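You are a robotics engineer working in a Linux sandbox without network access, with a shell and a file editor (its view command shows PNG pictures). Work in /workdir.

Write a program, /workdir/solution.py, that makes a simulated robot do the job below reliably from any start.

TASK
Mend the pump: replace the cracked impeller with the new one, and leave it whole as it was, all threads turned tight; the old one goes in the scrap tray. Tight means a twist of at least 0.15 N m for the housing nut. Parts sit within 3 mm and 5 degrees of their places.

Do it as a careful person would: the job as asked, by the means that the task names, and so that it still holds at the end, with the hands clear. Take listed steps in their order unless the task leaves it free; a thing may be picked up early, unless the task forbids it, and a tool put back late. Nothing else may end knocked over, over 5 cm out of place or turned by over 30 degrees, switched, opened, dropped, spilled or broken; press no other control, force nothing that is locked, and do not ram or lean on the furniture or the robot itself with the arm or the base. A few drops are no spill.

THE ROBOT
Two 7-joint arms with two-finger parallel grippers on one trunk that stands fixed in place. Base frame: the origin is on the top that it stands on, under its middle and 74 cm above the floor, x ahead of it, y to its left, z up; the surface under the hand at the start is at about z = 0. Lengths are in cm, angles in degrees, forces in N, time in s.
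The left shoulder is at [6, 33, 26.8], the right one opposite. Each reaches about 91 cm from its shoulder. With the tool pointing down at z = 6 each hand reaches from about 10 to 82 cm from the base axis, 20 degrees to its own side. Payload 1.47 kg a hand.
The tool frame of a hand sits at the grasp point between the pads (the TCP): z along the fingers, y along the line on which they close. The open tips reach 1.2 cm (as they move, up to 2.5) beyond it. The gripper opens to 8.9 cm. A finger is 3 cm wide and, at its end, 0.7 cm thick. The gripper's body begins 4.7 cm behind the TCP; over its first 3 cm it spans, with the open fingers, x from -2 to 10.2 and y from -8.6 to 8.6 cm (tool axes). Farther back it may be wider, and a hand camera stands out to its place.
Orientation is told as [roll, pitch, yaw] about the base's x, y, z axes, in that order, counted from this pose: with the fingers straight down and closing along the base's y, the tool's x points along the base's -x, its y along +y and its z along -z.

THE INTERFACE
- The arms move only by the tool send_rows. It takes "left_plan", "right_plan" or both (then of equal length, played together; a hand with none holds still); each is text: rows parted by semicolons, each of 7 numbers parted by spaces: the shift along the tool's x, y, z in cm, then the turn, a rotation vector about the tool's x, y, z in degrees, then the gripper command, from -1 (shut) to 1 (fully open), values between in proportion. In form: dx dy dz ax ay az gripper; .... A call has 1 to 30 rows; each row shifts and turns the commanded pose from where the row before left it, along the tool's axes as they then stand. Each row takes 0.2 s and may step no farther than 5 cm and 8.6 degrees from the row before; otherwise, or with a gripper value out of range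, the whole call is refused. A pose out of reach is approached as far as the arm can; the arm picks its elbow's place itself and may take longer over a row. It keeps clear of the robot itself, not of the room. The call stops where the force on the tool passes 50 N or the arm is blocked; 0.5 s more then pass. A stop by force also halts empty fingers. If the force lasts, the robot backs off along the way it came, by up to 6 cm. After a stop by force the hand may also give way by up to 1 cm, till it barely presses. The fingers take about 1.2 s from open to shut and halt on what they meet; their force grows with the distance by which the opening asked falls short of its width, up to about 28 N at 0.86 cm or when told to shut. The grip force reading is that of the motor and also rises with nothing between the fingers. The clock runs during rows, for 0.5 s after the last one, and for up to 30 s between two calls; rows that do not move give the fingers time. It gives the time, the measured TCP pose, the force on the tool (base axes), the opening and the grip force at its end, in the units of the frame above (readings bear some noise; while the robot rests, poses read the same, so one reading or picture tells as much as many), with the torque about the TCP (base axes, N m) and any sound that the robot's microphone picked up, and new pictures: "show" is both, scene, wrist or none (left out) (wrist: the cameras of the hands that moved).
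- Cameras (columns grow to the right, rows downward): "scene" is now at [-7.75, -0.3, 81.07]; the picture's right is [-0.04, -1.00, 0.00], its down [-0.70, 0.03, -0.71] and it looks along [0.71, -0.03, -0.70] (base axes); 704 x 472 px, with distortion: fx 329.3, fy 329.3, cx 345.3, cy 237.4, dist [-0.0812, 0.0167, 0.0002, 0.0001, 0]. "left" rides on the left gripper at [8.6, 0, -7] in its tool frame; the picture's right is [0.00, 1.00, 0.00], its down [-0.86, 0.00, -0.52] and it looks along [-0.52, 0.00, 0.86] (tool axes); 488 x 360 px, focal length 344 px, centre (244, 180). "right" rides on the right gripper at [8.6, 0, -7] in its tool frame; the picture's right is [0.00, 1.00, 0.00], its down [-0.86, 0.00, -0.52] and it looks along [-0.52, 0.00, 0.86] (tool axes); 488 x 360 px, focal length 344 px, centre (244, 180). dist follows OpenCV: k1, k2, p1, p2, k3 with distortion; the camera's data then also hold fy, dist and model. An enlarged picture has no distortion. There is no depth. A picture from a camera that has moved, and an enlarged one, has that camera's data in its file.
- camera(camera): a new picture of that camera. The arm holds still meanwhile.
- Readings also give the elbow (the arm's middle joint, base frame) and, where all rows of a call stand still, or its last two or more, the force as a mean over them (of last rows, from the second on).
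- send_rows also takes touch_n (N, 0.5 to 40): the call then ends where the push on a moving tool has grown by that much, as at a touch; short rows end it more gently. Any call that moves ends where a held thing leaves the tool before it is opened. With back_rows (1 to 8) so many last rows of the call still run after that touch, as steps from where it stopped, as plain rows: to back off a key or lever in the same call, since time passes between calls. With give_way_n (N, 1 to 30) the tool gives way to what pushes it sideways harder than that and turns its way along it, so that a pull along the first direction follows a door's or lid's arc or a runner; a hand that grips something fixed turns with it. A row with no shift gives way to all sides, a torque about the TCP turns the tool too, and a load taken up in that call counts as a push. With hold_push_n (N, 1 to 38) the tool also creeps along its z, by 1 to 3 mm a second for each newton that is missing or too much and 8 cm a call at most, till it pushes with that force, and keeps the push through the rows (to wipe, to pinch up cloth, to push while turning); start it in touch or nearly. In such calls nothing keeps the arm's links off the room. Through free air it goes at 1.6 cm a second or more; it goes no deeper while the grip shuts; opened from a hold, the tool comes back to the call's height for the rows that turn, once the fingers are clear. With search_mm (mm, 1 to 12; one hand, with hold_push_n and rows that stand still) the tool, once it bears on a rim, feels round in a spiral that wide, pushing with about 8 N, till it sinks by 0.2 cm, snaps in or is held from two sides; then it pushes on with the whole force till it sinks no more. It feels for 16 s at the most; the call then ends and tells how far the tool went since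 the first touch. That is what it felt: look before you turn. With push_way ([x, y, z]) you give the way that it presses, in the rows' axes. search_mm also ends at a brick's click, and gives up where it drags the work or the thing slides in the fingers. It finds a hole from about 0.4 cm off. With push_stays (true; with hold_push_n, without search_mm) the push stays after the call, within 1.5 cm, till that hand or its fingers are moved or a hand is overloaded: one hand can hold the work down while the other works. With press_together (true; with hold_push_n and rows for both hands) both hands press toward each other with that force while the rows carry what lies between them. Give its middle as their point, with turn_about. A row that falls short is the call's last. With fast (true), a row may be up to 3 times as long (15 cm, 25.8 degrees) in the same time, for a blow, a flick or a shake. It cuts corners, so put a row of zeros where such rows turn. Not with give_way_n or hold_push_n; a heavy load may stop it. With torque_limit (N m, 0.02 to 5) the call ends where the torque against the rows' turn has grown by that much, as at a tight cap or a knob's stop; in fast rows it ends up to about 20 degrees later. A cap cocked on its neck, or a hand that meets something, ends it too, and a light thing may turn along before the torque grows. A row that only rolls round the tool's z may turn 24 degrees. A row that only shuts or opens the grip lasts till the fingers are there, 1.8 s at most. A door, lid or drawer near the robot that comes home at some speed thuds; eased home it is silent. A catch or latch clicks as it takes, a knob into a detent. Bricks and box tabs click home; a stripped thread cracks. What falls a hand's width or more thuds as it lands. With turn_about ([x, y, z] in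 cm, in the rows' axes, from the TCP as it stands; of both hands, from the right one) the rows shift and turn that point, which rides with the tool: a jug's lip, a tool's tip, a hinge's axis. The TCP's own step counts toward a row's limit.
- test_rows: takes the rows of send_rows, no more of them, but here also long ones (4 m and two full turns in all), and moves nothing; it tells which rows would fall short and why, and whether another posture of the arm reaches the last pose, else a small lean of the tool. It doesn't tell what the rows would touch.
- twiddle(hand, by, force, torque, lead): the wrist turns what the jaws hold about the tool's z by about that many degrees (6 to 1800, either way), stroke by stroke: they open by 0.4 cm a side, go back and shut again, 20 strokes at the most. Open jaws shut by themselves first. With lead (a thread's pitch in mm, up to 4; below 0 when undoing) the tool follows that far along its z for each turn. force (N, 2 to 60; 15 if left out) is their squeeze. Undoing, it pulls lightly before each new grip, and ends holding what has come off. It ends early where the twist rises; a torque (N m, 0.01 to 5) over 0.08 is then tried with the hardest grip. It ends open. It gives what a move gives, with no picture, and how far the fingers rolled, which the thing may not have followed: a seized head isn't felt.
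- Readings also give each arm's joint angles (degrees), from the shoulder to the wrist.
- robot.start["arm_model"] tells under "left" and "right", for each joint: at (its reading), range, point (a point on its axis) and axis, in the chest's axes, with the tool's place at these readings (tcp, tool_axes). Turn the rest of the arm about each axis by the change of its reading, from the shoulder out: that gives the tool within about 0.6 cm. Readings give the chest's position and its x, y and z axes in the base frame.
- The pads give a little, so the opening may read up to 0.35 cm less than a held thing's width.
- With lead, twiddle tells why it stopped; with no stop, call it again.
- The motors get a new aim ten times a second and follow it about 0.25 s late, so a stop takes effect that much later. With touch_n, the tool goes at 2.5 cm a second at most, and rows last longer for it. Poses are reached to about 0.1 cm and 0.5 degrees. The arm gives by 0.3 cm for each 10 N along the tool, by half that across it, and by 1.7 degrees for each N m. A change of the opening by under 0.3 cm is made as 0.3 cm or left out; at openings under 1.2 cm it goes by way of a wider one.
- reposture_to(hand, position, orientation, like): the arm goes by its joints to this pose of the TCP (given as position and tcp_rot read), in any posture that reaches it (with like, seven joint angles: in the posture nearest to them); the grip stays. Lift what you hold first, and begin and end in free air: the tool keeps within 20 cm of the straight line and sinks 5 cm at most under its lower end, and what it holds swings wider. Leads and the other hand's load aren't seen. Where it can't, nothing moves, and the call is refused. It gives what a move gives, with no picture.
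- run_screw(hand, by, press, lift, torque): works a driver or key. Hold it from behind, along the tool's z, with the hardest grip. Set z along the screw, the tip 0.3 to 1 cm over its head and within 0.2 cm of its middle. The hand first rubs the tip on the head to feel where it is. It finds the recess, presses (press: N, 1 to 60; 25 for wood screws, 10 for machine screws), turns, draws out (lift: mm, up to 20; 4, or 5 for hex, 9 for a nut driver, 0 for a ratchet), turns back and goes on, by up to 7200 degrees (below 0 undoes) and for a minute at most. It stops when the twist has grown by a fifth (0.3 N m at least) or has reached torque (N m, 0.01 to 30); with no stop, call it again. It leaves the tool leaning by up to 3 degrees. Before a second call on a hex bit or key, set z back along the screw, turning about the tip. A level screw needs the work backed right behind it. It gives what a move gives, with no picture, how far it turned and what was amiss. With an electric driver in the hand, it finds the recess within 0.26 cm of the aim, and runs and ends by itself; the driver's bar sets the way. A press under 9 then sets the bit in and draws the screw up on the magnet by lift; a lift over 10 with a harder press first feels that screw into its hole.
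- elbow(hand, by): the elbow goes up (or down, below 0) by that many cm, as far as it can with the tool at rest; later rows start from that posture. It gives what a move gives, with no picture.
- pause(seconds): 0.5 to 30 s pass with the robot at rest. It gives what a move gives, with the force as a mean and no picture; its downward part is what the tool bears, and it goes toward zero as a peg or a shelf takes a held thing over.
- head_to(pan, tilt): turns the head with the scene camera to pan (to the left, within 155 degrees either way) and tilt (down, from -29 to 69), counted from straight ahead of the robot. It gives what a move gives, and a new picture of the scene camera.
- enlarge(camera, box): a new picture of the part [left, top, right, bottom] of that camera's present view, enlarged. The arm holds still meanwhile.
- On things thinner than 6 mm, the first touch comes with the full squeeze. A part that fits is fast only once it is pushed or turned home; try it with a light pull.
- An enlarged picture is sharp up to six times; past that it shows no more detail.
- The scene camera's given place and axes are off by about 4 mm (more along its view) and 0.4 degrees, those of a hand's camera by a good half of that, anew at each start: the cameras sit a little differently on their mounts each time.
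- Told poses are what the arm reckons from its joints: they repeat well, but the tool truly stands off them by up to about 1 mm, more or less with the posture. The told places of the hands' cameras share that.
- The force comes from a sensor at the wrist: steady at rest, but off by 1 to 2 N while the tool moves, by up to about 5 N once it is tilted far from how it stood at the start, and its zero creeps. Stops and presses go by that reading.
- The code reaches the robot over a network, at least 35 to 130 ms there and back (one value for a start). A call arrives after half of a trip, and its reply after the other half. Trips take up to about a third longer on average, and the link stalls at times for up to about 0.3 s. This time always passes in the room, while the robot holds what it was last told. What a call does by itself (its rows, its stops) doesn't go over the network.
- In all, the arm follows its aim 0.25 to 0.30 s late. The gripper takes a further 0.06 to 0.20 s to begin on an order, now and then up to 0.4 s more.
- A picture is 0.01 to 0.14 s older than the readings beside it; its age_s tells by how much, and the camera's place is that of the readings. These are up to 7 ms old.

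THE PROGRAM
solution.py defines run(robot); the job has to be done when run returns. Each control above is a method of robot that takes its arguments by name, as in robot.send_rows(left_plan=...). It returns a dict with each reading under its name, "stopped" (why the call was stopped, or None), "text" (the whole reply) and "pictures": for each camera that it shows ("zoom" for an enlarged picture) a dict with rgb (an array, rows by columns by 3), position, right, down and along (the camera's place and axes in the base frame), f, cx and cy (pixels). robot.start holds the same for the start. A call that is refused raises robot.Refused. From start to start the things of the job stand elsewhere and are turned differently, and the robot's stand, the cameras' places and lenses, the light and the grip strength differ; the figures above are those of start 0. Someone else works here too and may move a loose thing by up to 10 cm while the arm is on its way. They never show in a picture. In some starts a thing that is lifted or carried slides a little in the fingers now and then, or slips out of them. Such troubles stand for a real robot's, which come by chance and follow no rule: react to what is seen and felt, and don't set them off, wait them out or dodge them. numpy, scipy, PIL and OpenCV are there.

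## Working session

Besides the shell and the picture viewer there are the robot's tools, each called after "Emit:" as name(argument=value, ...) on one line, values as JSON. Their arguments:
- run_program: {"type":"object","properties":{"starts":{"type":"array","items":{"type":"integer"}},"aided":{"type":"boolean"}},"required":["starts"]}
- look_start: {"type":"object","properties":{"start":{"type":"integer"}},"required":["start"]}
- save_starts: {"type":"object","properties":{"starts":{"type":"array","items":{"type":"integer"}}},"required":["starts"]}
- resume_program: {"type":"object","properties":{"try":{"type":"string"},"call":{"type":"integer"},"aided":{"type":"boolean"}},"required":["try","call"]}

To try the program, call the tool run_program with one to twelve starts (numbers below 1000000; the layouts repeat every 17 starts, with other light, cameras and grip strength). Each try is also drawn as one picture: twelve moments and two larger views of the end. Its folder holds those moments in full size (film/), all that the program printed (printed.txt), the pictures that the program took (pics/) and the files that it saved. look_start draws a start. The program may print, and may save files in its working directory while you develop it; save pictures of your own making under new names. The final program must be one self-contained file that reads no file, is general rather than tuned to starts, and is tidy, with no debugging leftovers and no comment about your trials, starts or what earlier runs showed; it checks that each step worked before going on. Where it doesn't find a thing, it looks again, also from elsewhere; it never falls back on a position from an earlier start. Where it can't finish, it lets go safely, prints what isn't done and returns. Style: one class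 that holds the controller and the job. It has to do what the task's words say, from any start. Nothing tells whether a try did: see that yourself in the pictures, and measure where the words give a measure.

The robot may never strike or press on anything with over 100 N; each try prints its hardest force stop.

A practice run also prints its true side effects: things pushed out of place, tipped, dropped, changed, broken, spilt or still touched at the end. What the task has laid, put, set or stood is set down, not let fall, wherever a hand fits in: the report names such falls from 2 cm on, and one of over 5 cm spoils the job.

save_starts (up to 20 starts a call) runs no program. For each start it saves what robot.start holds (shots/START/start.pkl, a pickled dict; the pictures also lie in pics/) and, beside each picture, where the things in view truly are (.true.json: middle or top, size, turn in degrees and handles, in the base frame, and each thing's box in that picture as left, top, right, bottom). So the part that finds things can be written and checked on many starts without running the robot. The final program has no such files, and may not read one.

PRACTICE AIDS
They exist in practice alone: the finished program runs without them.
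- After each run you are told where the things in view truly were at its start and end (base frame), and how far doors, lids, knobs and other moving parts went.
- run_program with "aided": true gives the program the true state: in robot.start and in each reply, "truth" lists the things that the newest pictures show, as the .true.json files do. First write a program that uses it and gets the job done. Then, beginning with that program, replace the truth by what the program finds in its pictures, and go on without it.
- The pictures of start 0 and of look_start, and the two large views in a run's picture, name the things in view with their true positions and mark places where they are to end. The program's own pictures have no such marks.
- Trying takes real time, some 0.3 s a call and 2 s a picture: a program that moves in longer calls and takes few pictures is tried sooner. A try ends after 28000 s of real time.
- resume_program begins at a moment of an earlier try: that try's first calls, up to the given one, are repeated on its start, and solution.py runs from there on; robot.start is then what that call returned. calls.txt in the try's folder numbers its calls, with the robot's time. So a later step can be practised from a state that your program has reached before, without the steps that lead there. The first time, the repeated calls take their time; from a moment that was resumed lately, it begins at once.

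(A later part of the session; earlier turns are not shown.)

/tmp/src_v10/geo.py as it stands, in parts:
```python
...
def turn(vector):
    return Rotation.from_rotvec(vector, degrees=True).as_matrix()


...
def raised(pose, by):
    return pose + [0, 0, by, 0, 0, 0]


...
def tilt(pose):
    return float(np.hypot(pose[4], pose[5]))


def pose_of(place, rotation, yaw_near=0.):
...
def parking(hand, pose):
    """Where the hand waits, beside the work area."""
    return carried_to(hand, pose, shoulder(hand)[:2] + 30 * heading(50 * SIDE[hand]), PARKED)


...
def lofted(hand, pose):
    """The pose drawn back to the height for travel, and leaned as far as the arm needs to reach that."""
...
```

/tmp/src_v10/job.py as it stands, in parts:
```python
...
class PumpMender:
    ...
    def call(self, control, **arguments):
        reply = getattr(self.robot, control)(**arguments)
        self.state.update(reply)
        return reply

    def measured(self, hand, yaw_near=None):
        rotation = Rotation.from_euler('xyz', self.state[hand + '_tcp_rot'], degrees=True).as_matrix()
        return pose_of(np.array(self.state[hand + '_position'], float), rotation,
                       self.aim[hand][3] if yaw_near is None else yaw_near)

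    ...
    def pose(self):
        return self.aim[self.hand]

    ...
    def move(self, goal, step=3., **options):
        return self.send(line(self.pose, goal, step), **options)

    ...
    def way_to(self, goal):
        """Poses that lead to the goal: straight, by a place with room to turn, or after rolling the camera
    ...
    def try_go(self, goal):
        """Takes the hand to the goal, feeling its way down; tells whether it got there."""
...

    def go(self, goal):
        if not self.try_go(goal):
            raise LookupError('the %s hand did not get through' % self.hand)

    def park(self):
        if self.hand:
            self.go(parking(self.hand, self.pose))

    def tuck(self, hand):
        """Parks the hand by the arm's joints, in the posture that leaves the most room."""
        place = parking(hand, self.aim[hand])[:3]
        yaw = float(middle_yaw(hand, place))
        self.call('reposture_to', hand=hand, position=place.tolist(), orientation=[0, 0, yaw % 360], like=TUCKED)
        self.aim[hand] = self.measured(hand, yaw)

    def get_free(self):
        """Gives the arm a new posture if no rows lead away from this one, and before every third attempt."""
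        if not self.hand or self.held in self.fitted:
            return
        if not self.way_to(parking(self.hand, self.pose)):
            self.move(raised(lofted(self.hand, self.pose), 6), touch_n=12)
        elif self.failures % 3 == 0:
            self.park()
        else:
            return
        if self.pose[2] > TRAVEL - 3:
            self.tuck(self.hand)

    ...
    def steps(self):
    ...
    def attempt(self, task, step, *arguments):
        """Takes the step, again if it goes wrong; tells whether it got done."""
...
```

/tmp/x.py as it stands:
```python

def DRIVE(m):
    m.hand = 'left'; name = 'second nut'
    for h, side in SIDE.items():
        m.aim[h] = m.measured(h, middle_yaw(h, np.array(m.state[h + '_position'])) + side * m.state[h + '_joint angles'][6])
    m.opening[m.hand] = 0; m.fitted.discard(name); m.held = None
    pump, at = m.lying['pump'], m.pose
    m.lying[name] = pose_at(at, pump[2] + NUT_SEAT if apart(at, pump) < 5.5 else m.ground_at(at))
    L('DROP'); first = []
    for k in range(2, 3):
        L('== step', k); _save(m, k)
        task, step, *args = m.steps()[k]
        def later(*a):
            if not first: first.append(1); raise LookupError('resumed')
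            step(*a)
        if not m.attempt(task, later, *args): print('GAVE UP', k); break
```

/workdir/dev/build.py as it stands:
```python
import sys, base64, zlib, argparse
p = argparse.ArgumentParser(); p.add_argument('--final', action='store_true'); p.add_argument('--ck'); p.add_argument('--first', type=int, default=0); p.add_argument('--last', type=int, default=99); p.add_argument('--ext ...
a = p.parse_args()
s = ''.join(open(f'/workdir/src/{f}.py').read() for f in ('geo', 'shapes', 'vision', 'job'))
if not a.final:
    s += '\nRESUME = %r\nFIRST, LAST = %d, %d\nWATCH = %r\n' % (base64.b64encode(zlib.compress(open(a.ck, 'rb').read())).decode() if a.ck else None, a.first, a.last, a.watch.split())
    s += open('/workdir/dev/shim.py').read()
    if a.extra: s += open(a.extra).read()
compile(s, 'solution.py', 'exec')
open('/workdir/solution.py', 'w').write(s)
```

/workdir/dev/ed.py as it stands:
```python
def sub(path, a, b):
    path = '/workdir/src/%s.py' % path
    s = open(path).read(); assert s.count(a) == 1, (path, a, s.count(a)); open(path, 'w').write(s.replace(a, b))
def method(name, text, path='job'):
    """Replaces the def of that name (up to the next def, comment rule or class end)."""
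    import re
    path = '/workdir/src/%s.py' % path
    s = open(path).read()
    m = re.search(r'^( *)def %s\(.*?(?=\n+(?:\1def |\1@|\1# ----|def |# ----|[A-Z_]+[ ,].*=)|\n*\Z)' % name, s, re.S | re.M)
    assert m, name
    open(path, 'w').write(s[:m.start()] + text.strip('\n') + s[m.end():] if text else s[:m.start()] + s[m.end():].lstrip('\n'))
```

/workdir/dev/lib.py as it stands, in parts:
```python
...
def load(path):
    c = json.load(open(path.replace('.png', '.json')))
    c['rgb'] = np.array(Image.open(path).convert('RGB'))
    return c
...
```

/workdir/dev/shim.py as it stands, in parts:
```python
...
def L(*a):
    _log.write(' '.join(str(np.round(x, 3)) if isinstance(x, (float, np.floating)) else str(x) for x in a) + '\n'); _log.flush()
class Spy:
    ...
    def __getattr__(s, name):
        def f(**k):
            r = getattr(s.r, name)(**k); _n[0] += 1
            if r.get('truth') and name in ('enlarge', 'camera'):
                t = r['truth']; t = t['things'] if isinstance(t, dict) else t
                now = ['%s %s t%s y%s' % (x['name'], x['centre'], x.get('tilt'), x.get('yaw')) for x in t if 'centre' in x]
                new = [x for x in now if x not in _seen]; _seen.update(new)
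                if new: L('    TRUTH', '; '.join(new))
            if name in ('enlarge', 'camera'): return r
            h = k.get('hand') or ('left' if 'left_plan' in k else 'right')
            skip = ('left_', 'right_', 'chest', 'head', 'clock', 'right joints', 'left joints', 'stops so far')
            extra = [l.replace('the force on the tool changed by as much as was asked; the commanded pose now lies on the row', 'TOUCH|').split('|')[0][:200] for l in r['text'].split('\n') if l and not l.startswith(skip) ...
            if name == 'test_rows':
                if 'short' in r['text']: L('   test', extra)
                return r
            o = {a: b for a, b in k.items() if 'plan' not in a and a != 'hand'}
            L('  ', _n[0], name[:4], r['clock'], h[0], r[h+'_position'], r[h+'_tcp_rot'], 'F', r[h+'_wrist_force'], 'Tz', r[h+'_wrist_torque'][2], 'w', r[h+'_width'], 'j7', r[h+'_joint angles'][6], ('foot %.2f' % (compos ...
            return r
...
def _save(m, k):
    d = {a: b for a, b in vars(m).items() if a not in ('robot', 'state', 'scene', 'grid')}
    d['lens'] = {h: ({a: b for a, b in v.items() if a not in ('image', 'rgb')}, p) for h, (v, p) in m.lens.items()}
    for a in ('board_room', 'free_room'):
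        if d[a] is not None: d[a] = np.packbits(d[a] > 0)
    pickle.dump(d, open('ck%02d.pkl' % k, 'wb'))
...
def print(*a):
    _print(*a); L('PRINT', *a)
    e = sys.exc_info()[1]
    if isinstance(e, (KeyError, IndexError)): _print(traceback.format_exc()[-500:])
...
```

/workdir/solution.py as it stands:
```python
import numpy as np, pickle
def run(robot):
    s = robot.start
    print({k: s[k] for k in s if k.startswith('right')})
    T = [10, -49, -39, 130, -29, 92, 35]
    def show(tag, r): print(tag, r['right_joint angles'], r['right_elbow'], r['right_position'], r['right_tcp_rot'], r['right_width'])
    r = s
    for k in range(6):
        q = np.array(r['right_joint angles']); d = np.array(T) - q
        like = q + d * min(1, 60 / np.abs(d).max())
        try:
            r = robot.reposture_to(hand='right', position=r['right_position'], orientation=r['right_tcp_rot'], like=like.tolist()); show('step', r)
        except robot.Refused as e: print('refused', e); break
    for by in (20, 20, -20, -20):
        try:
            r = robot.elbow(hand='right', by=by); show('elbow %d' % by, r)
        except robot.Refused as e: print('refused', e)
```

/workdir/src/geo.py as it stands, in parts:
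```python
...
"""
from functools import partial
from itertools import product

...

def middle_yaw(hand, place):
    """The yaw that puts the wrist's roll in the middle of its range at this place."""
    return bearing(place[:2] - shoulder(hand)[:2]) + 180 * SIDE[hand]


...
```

```bash
cd /workdir && cat > /tmp/e.py <<'E'
exec(open('/workdir/dev/ed.py').read())
sub('geo', '''def middle_yaw(hand, place):''', '''def tool_frame(arm, angles):
    """The place, from the chest, and the axes of the hand's pose at these joint angles."""
    place, frame = np.array(arm['tcp']), np.array(arm['tool_axes']).T @ FLIP
    for angle, at, point, axis in list(zip(angles, arm['at'], arm['point'], arm['axis']))[::-1]:
        rotation = turn((angle - at) * np.array(axis))
        place, frame = point + rotation @ (place - point), rotation @ frame
    return place, frame


def middle_yaw(hand, place):''')
method('go', '''
    def go(self, goal):
        if not self.try_go(goal):
            raise LookupError('the %s hand did not get through' % self.hand)
        if self.contorted(self.hand):
            raise LookupError('the %s wrist has flipped over' % self.hand)

    def contorted(self, hand):
        """Whether the wrist bends the wrong way round, as it may after the hand has leaned far."""
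        return tilt(self.aim[hand]) < 35 and self.state[hand + '_joint angles'][5] < 0
''')
method('tuck', '''
    def tuck(self, hand):
        """Parks the hand by the arm's joints, stage by stage, in the posture that leaves the most room."""
        start = np.array(self.state[hand + '_joint angles'])
        for angles in np.linspace(start, TUCKED, 2 if start[5] > 30 else 5)[1:]:
            place, frame = tool_frame(self.robot.start['arm_model'][hand], angles)
            place += self.state['chest position']
            self.call('reposture_to', hand=hand, position=place.tolist(), like=angles.tolist(),
                      orientation=Rotation.from_matrix(frame).as_euler('xyz', degrees=True).tolist())
            self.aim[hand] = self.measured(hand, middle_yaw(hand, place) + SIDE[hand] * angles[6])
''')
method('get_free', '''
    def get_free(self):
        """Gives the arm a new posture if this one is contorted or a dead end, and before every third attempt."""
        if not self.hand or self.held in self.fitted:
            return
        home = parking(self.hand, self.pose)
        if self.failures % 3 == 0 or self.contorted(self.hand) or not self.way_to(home):
            if not self.try_go(home):
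                self.move(raised(lofted(self.hand, self.pose), 6), touch_n=12)
            if self.pose[2] > TRAVEL - 3:
                self.tuck(self.hand)
''')
E
python3 /tmp/e.py; cat > /tmp/t.py <<'E'
exec(open('/workdir/dev/lib.py').read())
s=pickle.load(open(sorted(glob.glob('/workdir/shots/*/start.pkl'))[0],'rb'))
print([k for k in s])
for h in SIDE:
    for q in (TUCKED, s[h+'_joint angles'], [56.6, -45.8, -61.6, 110.4, 140.9, -94.5, -152.4], *np.linspace([56.6, -45.8, -61.6, 110.4, 140.9, -94.5, -152.4], TUCKED, 5)[1:-1]):
        p, f = tool_frame(s['arm_model'][h], q); p = p + s['chest position']
        print(h, np.array(q), p, Rotation.from_matrix(f).as_euler('xyz', degrees=True), pose_of(p, f, middle_yaw(h, p) + SIDE[h]*q[6])[3:], middle_yaw(h, p))
E
python3 /tmp/t.py
```

```text
['stopped', 'text', 'clock', 'left_position', 'left_tcp_rot', 'left_wrist_force', 'left_wrist_torque', 'left_width', 'left_gripper_force', 'left_joint angles', 'left_elbow', 'right_position', 'right_tcp_rot', 'right_wrist_force', 'right_wrist_torque', 'right_width', 'right_gripper_force', 'right_joint angles', 'right_elbow', 'chest position', 'chest axes', 'head pan, tilt', 'pictures', 'arm_model']
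left [ 10 -49 -39 130 -29  92  35] [25.409 56.793 32.129] [  -0.757    0.015 -126.137] [233.863   0.458   0.602] 230.79394114768263
left [  57.2  -19.8  -18.5  113.9   -6.2   85.  -139.7] [37.455 11.573 36.049] [0.015 0.015 0.042] [0.042 0.015 0.015] 145.7370046081102
left [  56.6  -45.8  -61.6  110.4  140.9  -94.5 -152.4] [25.375 56.111 32.962] [   0.074   -0.172 -153.221] [206.779  -0.144   0.12 ] 230.02601856453842
left [  44.95   -46.6    -55.95   115.3     98.425  -47.875 -105.55 ] [39.796 73.715 41.91 ] [  34.258   54.619 -100.129] [241.787  39.47  -47.044] 230.30508690595514
left [ 33.3  -47.4  -50.3  120.2   55.95  -1.25 -58.7 ] [47.824 67.991 59.251] [ 97.075  57.876 -74.248] [221.679  15.881 -92.4  ] 219.91651980860163
left [ 21.65  -48.2   -44.65  125.1    13.475  45.375 -11.85 ] [45.908 52.444 49.963] [  51.389   41.68  -139.212] [200.03  -22.543 -57.993] 205.9760714865817
right [ 10 -49 -39 130 -29  92  35] [ 25.404 -56.739  32.13 ] [  0.757   0.013 126.151] [-233.849   -0.457    0.604] -230.7368213804997
right [  64.5  -29.2  -25.3  118.5  -12.    88.3 -137.5] [ 35.793 -15.9    36.606] [ 0.059  0.002 -0.068] [-0.068  0.059  0.002] -150.1459974978897
right [  56.6  -45.8  -61.6  110.4  140.9  -94.5 -152.4] [ 25.372 -56.086  32.958] [ -0.078  -0.159 153.233] [-206.767    0.141    0.107] -229.9987111316591
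right [  44.95   -46.6    -55.95   115.3     98.425  -47.875 -105.55 ] [ 39.8   -73.681  41.913] [-34.273  54.624 100.136] [-241.77   -39.459  -47.066] -230.27829975514834
right [ 33.3  -47.4  -50.3  120.2   55.95  -1.25 -58.7 ] [ 47.825 -67.944  59.257] [-97.083  57.879  74.26 ] [-221.656  -15.849  -92.41 ] -219.87784416816638
right [ 21.65  -48.2   -44.65  125.1    13.475  45.375 -11.85 ] [ 45.901 -52.39   49.966] [-51.387  41.68  139.232] [-200.011   22.56   -57.985] -205.9173328342266
```

```bash
cd /workdir && sed -i 's/self.aim\[hand\] = self.measured(hand, middle_yaw(hand, place) + SIDE\[hand\] \* angles\[6\])/self.aim[hand] = self.measured(hand, middle_yaw(hand, place))/' src/job.py && sed -i "s/'j7', r\[h+'_joint angles'\]\[6\]/'j', np.round(r[h+'_joint angles']).astype(int)/" dev/shim.py && python3 - <<'E'
import pickle,glob
s=pickle.load(open(sorted(glob.glob('/workdir/shots/*/start.pkl'))[0],'rb'))
open('/tmp/x.py','w').write('''
def DRIVE(m):
    m.robot.start.setdefault('arm_model', %r)
    m.hand = 'right'; name = 'second nut'
    for h, side in SIDE.items():
        m.aim[h] = m.measured(h, middle_yaw(h, np.array(m.state[h + '_position'])))
    m.opening[m.hand] = 0; m.held = name; m.lying.pop(name); m.grasp = np.array([  0.27,  -0.02,  -3.12, 365.09,  -0.55,  -7.13])
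    first = []
    for k in range(9, 14):
        L('== step', k); _save(m, k)
        task, step, *args = m.steps()[k]
        def later(*a):
            if not first: first.append(1); raise LookupError('resumed')
            step(*a)
        if not m.attempt(task, later, *args): print('GAVE UP', k); break
''' % s['arm_model'])
E
python3 dev/build.py --ck runs/051_start323/ck09.pkl --extra /tmp/x.py
```

```text
(no output)
```

Emit:
resume_program(try="051_start323", call=925)

```text
start 323: the program ran to its end; ended at 1258 s after 388 calls; force stops 0; side effects: seapump nut1 is still touched; picture: runs/053_start323/film.png
truly, at the start (base frame, cm): impeller middle [75.0, 12.6, 1.9], turned -99.0 degrees; pump housing middle [60.0, -2.2, 9.9], turned -180.0 degrees; housing nut middle [60.0, -5.6, 11.5], turned -180.0 degrees; housing nut middle [64.0, 1.3, 11.5], turned -180.0 degrees; housing nut middle [56.0, 1.3, 11.5], turned -180.0 degrees; scrap tray top [81.5, -9.0, 1.3], turned 180.0 degrees; striped t-shirt middle [47.0, -31.8, 3.9], its own corners (two of the hem, then the upper outer ends) [[46.5, -39.9, 0.6], [44.7, -32.3, 0.5], [56.8, -30.2, 0.5], [39.7, -37.9, 0.7]], the middle of its top edge [52.3, -22.8, 0.5], 17% lying open; white washing basket middle [48.0, -32.7, 4.5], turned 180.0 degrees; water pump body middle [60.0, -1.0, 6.4], turned 180.0 degrees; water pump kit board middle [60.0, -3.0, 0.5], turned 180.0 degrees
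truly, at the end (base frame, cm): pump housing middle [60.1, -2.1, 9.9], turned -180.0 degrees; housing nut middle [60.0, -5.5, 11.6], turned -146.0 degrees; housing nut middle [40.7, -75.2, 40.2], turned -125.0 degrees; housing nut middle [60.4, -13.8, 1.9], turned -80.0 degrees; cracked impeller middle [81.6, -8.7, 2.4], turned 118.0 degrees; scrap tray top [81.5, -9.0, 1.3], turned -180.0 degrees; egg middle [55.0, -77.0, 14.1], turned 20.0 degrees; purple beaker middle [71.0, -78.0, 17.0], turned 0.0 degrees
To run the second nut down: resumed.
To run the second nut down: it found no way there; nothing moved.
To run the second nut down: the right hand finds no place for the second nut.
To run the second nut down: it found no way there; nothing moved.
To run the second nut down: the right hand finds no place for the second nut.
To run the second nut down: the right hand finds no place for the second nut.
To run the second nut down: it found no way there; nothing moved.
To run the second nut down: the right hand finds no place for the second nut.
To run the second nut down: the right hand finds no way to the pump.
To run the second nut down: it found no way there; nothing moved.
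To run the second nut down: the right hand finds no way to the pump.
To run the second nut down: the right hand finds no way to the pump.
GAVE UP 9
end 1252.5
```

```bash
cd /workdir && grep -v '^   test' runs/053_start323/log.txt | cut -c1-330 | head -40
```

```text
== step 9
PRINT To run the second nut down: resumed.
   2 send 1212.9 r [25.3, -55.96, 32.98] [-0.1, -0.2, 153.2] F [0.1, 0.6, -0.6] Tz 0.01 w 2.11 j [  56  -46  -61  111  141  -94 -152] foot 19.26  
> tuck right
   3 repo 1214.7 r [39.78, -73.59, 41.88] [-34.6, 54.4, 99.9] F [-0.9, 2.0, -1.6] Tz -0.08 w 2.11 j [  44  -46  -56  115  100  -46 -106] foot 29.57 {'position': [39.772021554363995, -73.55697652814065, 41.8965076001154], 'like': [44.8, -46.675, -55.724999999999994, 115.525, 98.5, -47.875, -105.39999999999999], 'orientation': [-3
PRINT To run the second nut down: it found no way there; nothing moved.
> put_on second nut 1.7 0.75
> pick_up second nut
> see_held
    match 1 second nut r 0.8 [ 41.89 -75.03  39.86 126.39 -33.25 -44.41] q 0.99 moved [ 0.02  0.15 -0.32] 0.0s n 3
    grasp [  0.61  -0.02  -3.2  366.9   -0.03  -6.41]
> set_down
> see_held
    match 2 second nut r 0.8 [ 41.87 -75.02  39.83 128.25 -33.97 -44.71] q 1.00 moved [-0.02  0.   -0.02] 0.0s n 3
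    grasp [  0.63   0.01  -3.19 368.93   0.    -5.65]
> choose second nut
    goal None cost 
PRINT To run the second nut down: the right hand finds no place for the second nut.
   68 send 1223.5 r [25.2, -55.97, 32.97] [0.1, 0.0, 118.5] F [0.4, 0.5, -0.4] Tz 0.02 w 2.11 j [  36  -22  -65  107  160  -83 -144] foot 19.18  
> tuck right
   69 repo 1225.3 r [34.67, -77.43, 39.69] [-34.7, 48.1, 83.2] F [-0.7, 2.6, -1.3] Tz -0.08 w 2.11 j [ 30 -29 -59 113 112 -40 -99] foot 26.86 {'position': [34.705680531480006, -77.42272002900968, 39.67785527654254], 'like': [29.200000000000003, -28.450000000000003, -58.574999999999996, 113.05000000000001, 112.89999999999999, -38
PRINT To run the second nut down: it found no way there; nothing moved.
> put_on second nut 1.7 0.75
> pick_up second nut
> see_held
    match 3 second nut r 0.8 [ 36.3  -79.19  37.47 109.88 -39.6  -32.34] q 1.00 moved [ 0.02 -0.02  0.01] 0.0s n 3
    grasp [  0.61  -0.    -3.21 369.53   0.4   -6.09]
> set_down
> see_held
    match 4 second nut r 0.8 [ 36.32 -79.17  37.46 110.55 -39.57 -32.29] q 0.99 moved [ 0.01  0.03 -0.01] 0.0s n 3
    grasp [  0.64  -0.02  -3.21 370.21   0.44  -6.13]
> choose second nut
    goal None cost 
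PRINT To run the second nut down: the right hand finds no place for the second nut.
> put_on second nut 1.7 0.75
> pick_up second nut
> see_held
    match 5 second nut r 0.8 [ 36.31 -79.17  37.49 111.26 -39.01 -32.39] q 0.98 moved [-0.   -0.    0.02] 0.0s n 3
    grasp [  0.62  -0.02  -3.19 370.73   0.28  -6.64]
> set_down
```

```bash
cd /workdir && python3 - <<'E'
import pickle,glob
s=pickle.load(open(sorted(glob.glob('/workdir/shots/*/start.pkl'))[0],'rb'))
open('/tmp/am.py','w').write('ARM = %r\n' % s['arm_model'])
open('/tmp/x.py','w').write('ARM = %r\n' % s['arm_model'] + '''
def DRIVE(m):
    hand='right'; R = m.robot.r
    def to(angles):
        angles = np.array(angles, float)
        place, frame = tool_frame(ARM[hand], angles); place += m.state['chest position']
        try:
            r = R.reposture_to(hand=hand, position=place.tolist(), like=angles.tolist(), orientation=Rotation.from_matrix(frame).as_euler('xyz', degrees=True).tolist())
            print('ok', angles.round(), '->', r['right_joint angles'], r['right_position']); return np.array(r['right_joint angles'])
        except R.Refused as e: print('refused', angles.round(), place.round(), e)
    start = np.array(m.state['right_joint angles'])
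    for a in np.linspace(start, TUCKED, 11)[1:]: to(a)
''')
E
python3 dev/build.py --ck runs/051_start323/ck09.pkl --extra /tmp/x.py
```

```text
(no output)
```

Emit:
resume_program(try="051_start323", call=925)

```text
start 323: the program ran to its end; ended at 1224 s after 10 calls; force stops 0; side effects: seapump nut1 is still touched; picture: runs/054_start323/film.png
truly, at the start (base frame, cm): impeller middle [75.0, 12.6, 1.9], turned -99.0 degrees; pump housing middle [60.0, -2.2, 9.9], turned -180.0 degrees; housing nut middle [60.0, -5.6, 11.5], turned -180.0 degrees; housing nut middle [64.0, 1.3, 11.5], turned -180.0 degrees; housing nut middle [56.0, 1.3, 11.5], turned -180.0 degrees; scrap tray top [81.5, -9.0, 1.3], turned 180.0 degrees; striped t-shirt middle [47.0, -31.8, 3.9], its own corners (two of the hem, then the upper outer ends) [[46.5, -39.9, 0.6], [44.7, -32.3, 0.5], [56.8, -30.2, 0.5], [39.7, -37.9, 0.7]], the middle of its top edge [52.3, -22.8, 0.5], 17% lying open; white washing basket middle [48.0, -32.7, 4.5], turned 180.0 degrees; water pump body middle [60.0, -1.0, 6.4], turned 180.0 degrees; water pump kit board middle [60.0, -3.0, 0.5], turned 180.0 degrees
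truly, at the end (base frame, cm): pump housing middle [60.1, -2.1, 9.9], turned -180.0 degrees; housing nut middle [60.0, -5.5, 11.6], turned -146.0 degrees; housing nut middle [25.3, -56.7, 30.0], turned -76.0 degrees; housing nut middle [60.4, -13.8, 1.9], turned -80.0 degrees; cracked impeller middle [81.6, -8.7, 2.4], turned 118.0 degrees; scrap tray top [81.5, -9.0, 1.3], turned -180.0 degrees; egg middle [55.0, -77.0, 14.1], turned 20.0 degrees; striped t-shirt middle [47.0, -31.8, 3.9], its own corners (two of the hem, then the upper outer ends) [[46.5, -39.9, 0.6], [44.7, -32.3, 0.5], [56.8, -30.2, 0.5], [39.7, -37.9, 0.7]], the middle of its top edge [52.3, -22.8, 0.5], 17% lying open; white washing basket middle [48.0, -32.7, 4.5], turned 180.0 degrees
ok [  52.  -46.  -59.  112.  124.  -76. -134.] -> [51.8, -46.1, -59.2, 112.6, 123.8, -75.8, -133.3] [31.64, -64.15, 33.05]
ok [  47.  -46.  -57.  114.  107.  -57. -115.] -> [46.4, -45.4, -57.2, 114.5, 107.6, -56.2, -115.0] [37.33, -71.37, 38.02]
ok [ 43. -47. -55. 116.  90. -39. -96.] -> [41.2, -45.0, -54.8, 116.0, 91.6, -37.0, -96.6] [41.93, -74.87, 46.19]
ok [ 38. -47. -53. 118.  73. -20. -77.] -> [35.5, -45.4, -52.5, 120.3, 66.6, -18.2, -69.3] [45.42, -73.5, 54.28]
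ok [ 33. -47. -50. 120.  56.  -1. -59.] -> [33.5, -47.7, -50.5, 120.7, 52.6, -1.7, -55.7] [47.8, -67.98, 59.34]
ok [ 29. -48. -48. 122.  39.  17. -40.] -> [28.6, -47.9, -48.0, 122.4, 39.3, 17.2, -40.3] [48.71, -60.56, 59.09]
ok [ 24. -48. -46. 124.  22.  36. -21.] -> [23.6, -47.8, -45.7, 124.2, 22.9, 36.1, -21.9] [47.55, -54.36, 53.91]
ok [ 19. -48. -44. 126.   5.  55.  -2.] -> [18.1, -47.6, -43.0, 126.2, 6.4, 54.8, -3.6] [43.36, -51.54, 45.52]
ok [ 15. -49. -41. 128. -12.  73.  16.] -> [12.6, -47.5, -40.3, 128.2, -10.3, 72.9, 14.7] [35.88, -52.72, 37.22]
ok [ 10. -49. -39. 130. -29.  92.  35.] -> [10.4, -49.0, -39.3, 129.7, -29.1, 92.4, 34.9] [25.38, -56.8, 32.16]
end 1211.6
```

```bash
cd /workdir && cat > /tmp/e.py <<'E'
exec(open('/workdir/dev/ed.py').read())
sub('geo', "from functools import partial\n", "from contextlib import suppress\nfrom functools import partial\n")
method('tuck', '''
    def tuck(self, hand):
        """Parks the arm by its joints, in the posture that leaves the most room; a flipped wrist, by stages."""
        start = np.array(self.state[hand + '_joint angles'])
        for angles in np.linspace(start, TUCKED, 2 if start[5] > 30 else 13)[1:]:
            place, frame = tool_frame(self.robot.start['arm_model'][hand], angles)
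            place += self.state['chest position']
            if place[2] > TRAVEL:
                with suppress(self.robot.Refused):
                    self.call('reposture_to', hand=hand, position=place.tolist(), like=angles.tolist(),
                              orientation=Rotation.from_matrix(frame).as_euler('xyz', degrees=True).tolist())
                    self.aim[hand] = self.measured(hand, middle_yaw(hand, place))
''')
E
python3 /tmp/e.py; cat /tmp/am.py > /tmp/x.py; cat >> /tmp/x.py <<'E'
def DRIVE(m):
    m.robot.start.setdefault('arm_model', ARM)
    m.hand = 'right'; name = 'second nut'
    for h, side in SIDE.items():
        m.aim[h] = m.measured(h, middle_yaw(h, np.array(m.state[h + '_position'])))
    m.opening[m.hand] = 0; m.held = name; m.lying.pop(name); m.grasp = np.array([  0.27,  -0.02,  -3.12, 365.09,  -0.55,  -7.13])
    first = []
    for k in range(9, 14):
        L('== step', k); _save(m, k)
        task, step, *args = m.steps()[k]
        def later(*a):
            if not first: first.append(1); raise LookupError('resumed')
            step(*a)
        if not m.attempt(task, later, *args): print('GAVE UP', k); break
E
python3 dev/build.py --ck runs/051_start323/ck09.pkl --extra /tmp/x.py
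```

```text
(no output)
```

Emit:
resume_program(try="051_start323", call=925)

```text
start 323: the program ran to its end; ended at 1689 s after 354 calls; force stops 0; side effects: none; picture: runs/055_start323/film.png
truly, at the start (base frame, cm): impeller middle [75.0, 12.6, 1.9], turned -99.0 degrees; pump housing middle [60.0, -2.2, 9.9], turned -180.0 degrees; housing nut middle [60.0, -5.6, 11.5], turned -180.0 degrees; housing nut middle [64.0, 1.3, 11.5], turned -180.0 degrees; housing nut middle [56.0, 1.3, 11.5], turned -180.0 degrees; scrap tray top [81.5, -9.0, 1.3], turned 180.0 degrees; striped t-shirt middle [47.0, -31.8, 3.9], its own corners (two of the hem, then the upper outer ends) [[46.5, -39.9, 0.6], [44.7, -32.3, 0.5], [56.8, -30.2, 0.5], [39.7, -37.9, 0.7]], the middle of its top edge [52.3, -22.8, 0.5], 17% lying open; white washing basket middle [48.0, -32.7, 4.5], turned 180.0 degrees; water pump body middle [60.0, -1.0, 6.4], turned 180.0 degrees; water pump kit board middle [60.0, -3.0, 0.5], turned 180.0 degrees
truly, at the end (base frame, cm): pump housing middle [60.1, -2.0, 9.9], turned 180.0 degrees; housing nut middle [60.0, -5.5, 11.5], turned 143.0 degrees; housing nut middle [64.0, 1.4, 11.5], turned -28.0 degrees; housing nut middle [56.1, 1.4, 11.5], turned -121.0 degrees; cracked impeller middle [81.6, -8.7, 2.4], turned 118.0 degrees; scrap tray top [81.5, -8.9, 1.3], turned 180.0 degrees; egg middle [55.0, -77.0, 14.1], turned 20.0 degrees; striped t-shirt middle [47.0, -31.8, 3.9], its own corners (two of the hem, then the upper outer ends) [[46.5, -39.9, 0.6], [44.7, -32.3, 0.5], [56.8, -30.2, 0.5], [39.7, -37.9, 0.7]], the middle of its top edge [52.3, -22.8, 0.5], 17% lying open; white washing basket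 middle [48.0, -32.7, 4.5], turned 180.0 degrees
To run the second nut down: resumed.
To screw the third nut tight: the third nut slipped out of the fingers.
end 1689.3
```

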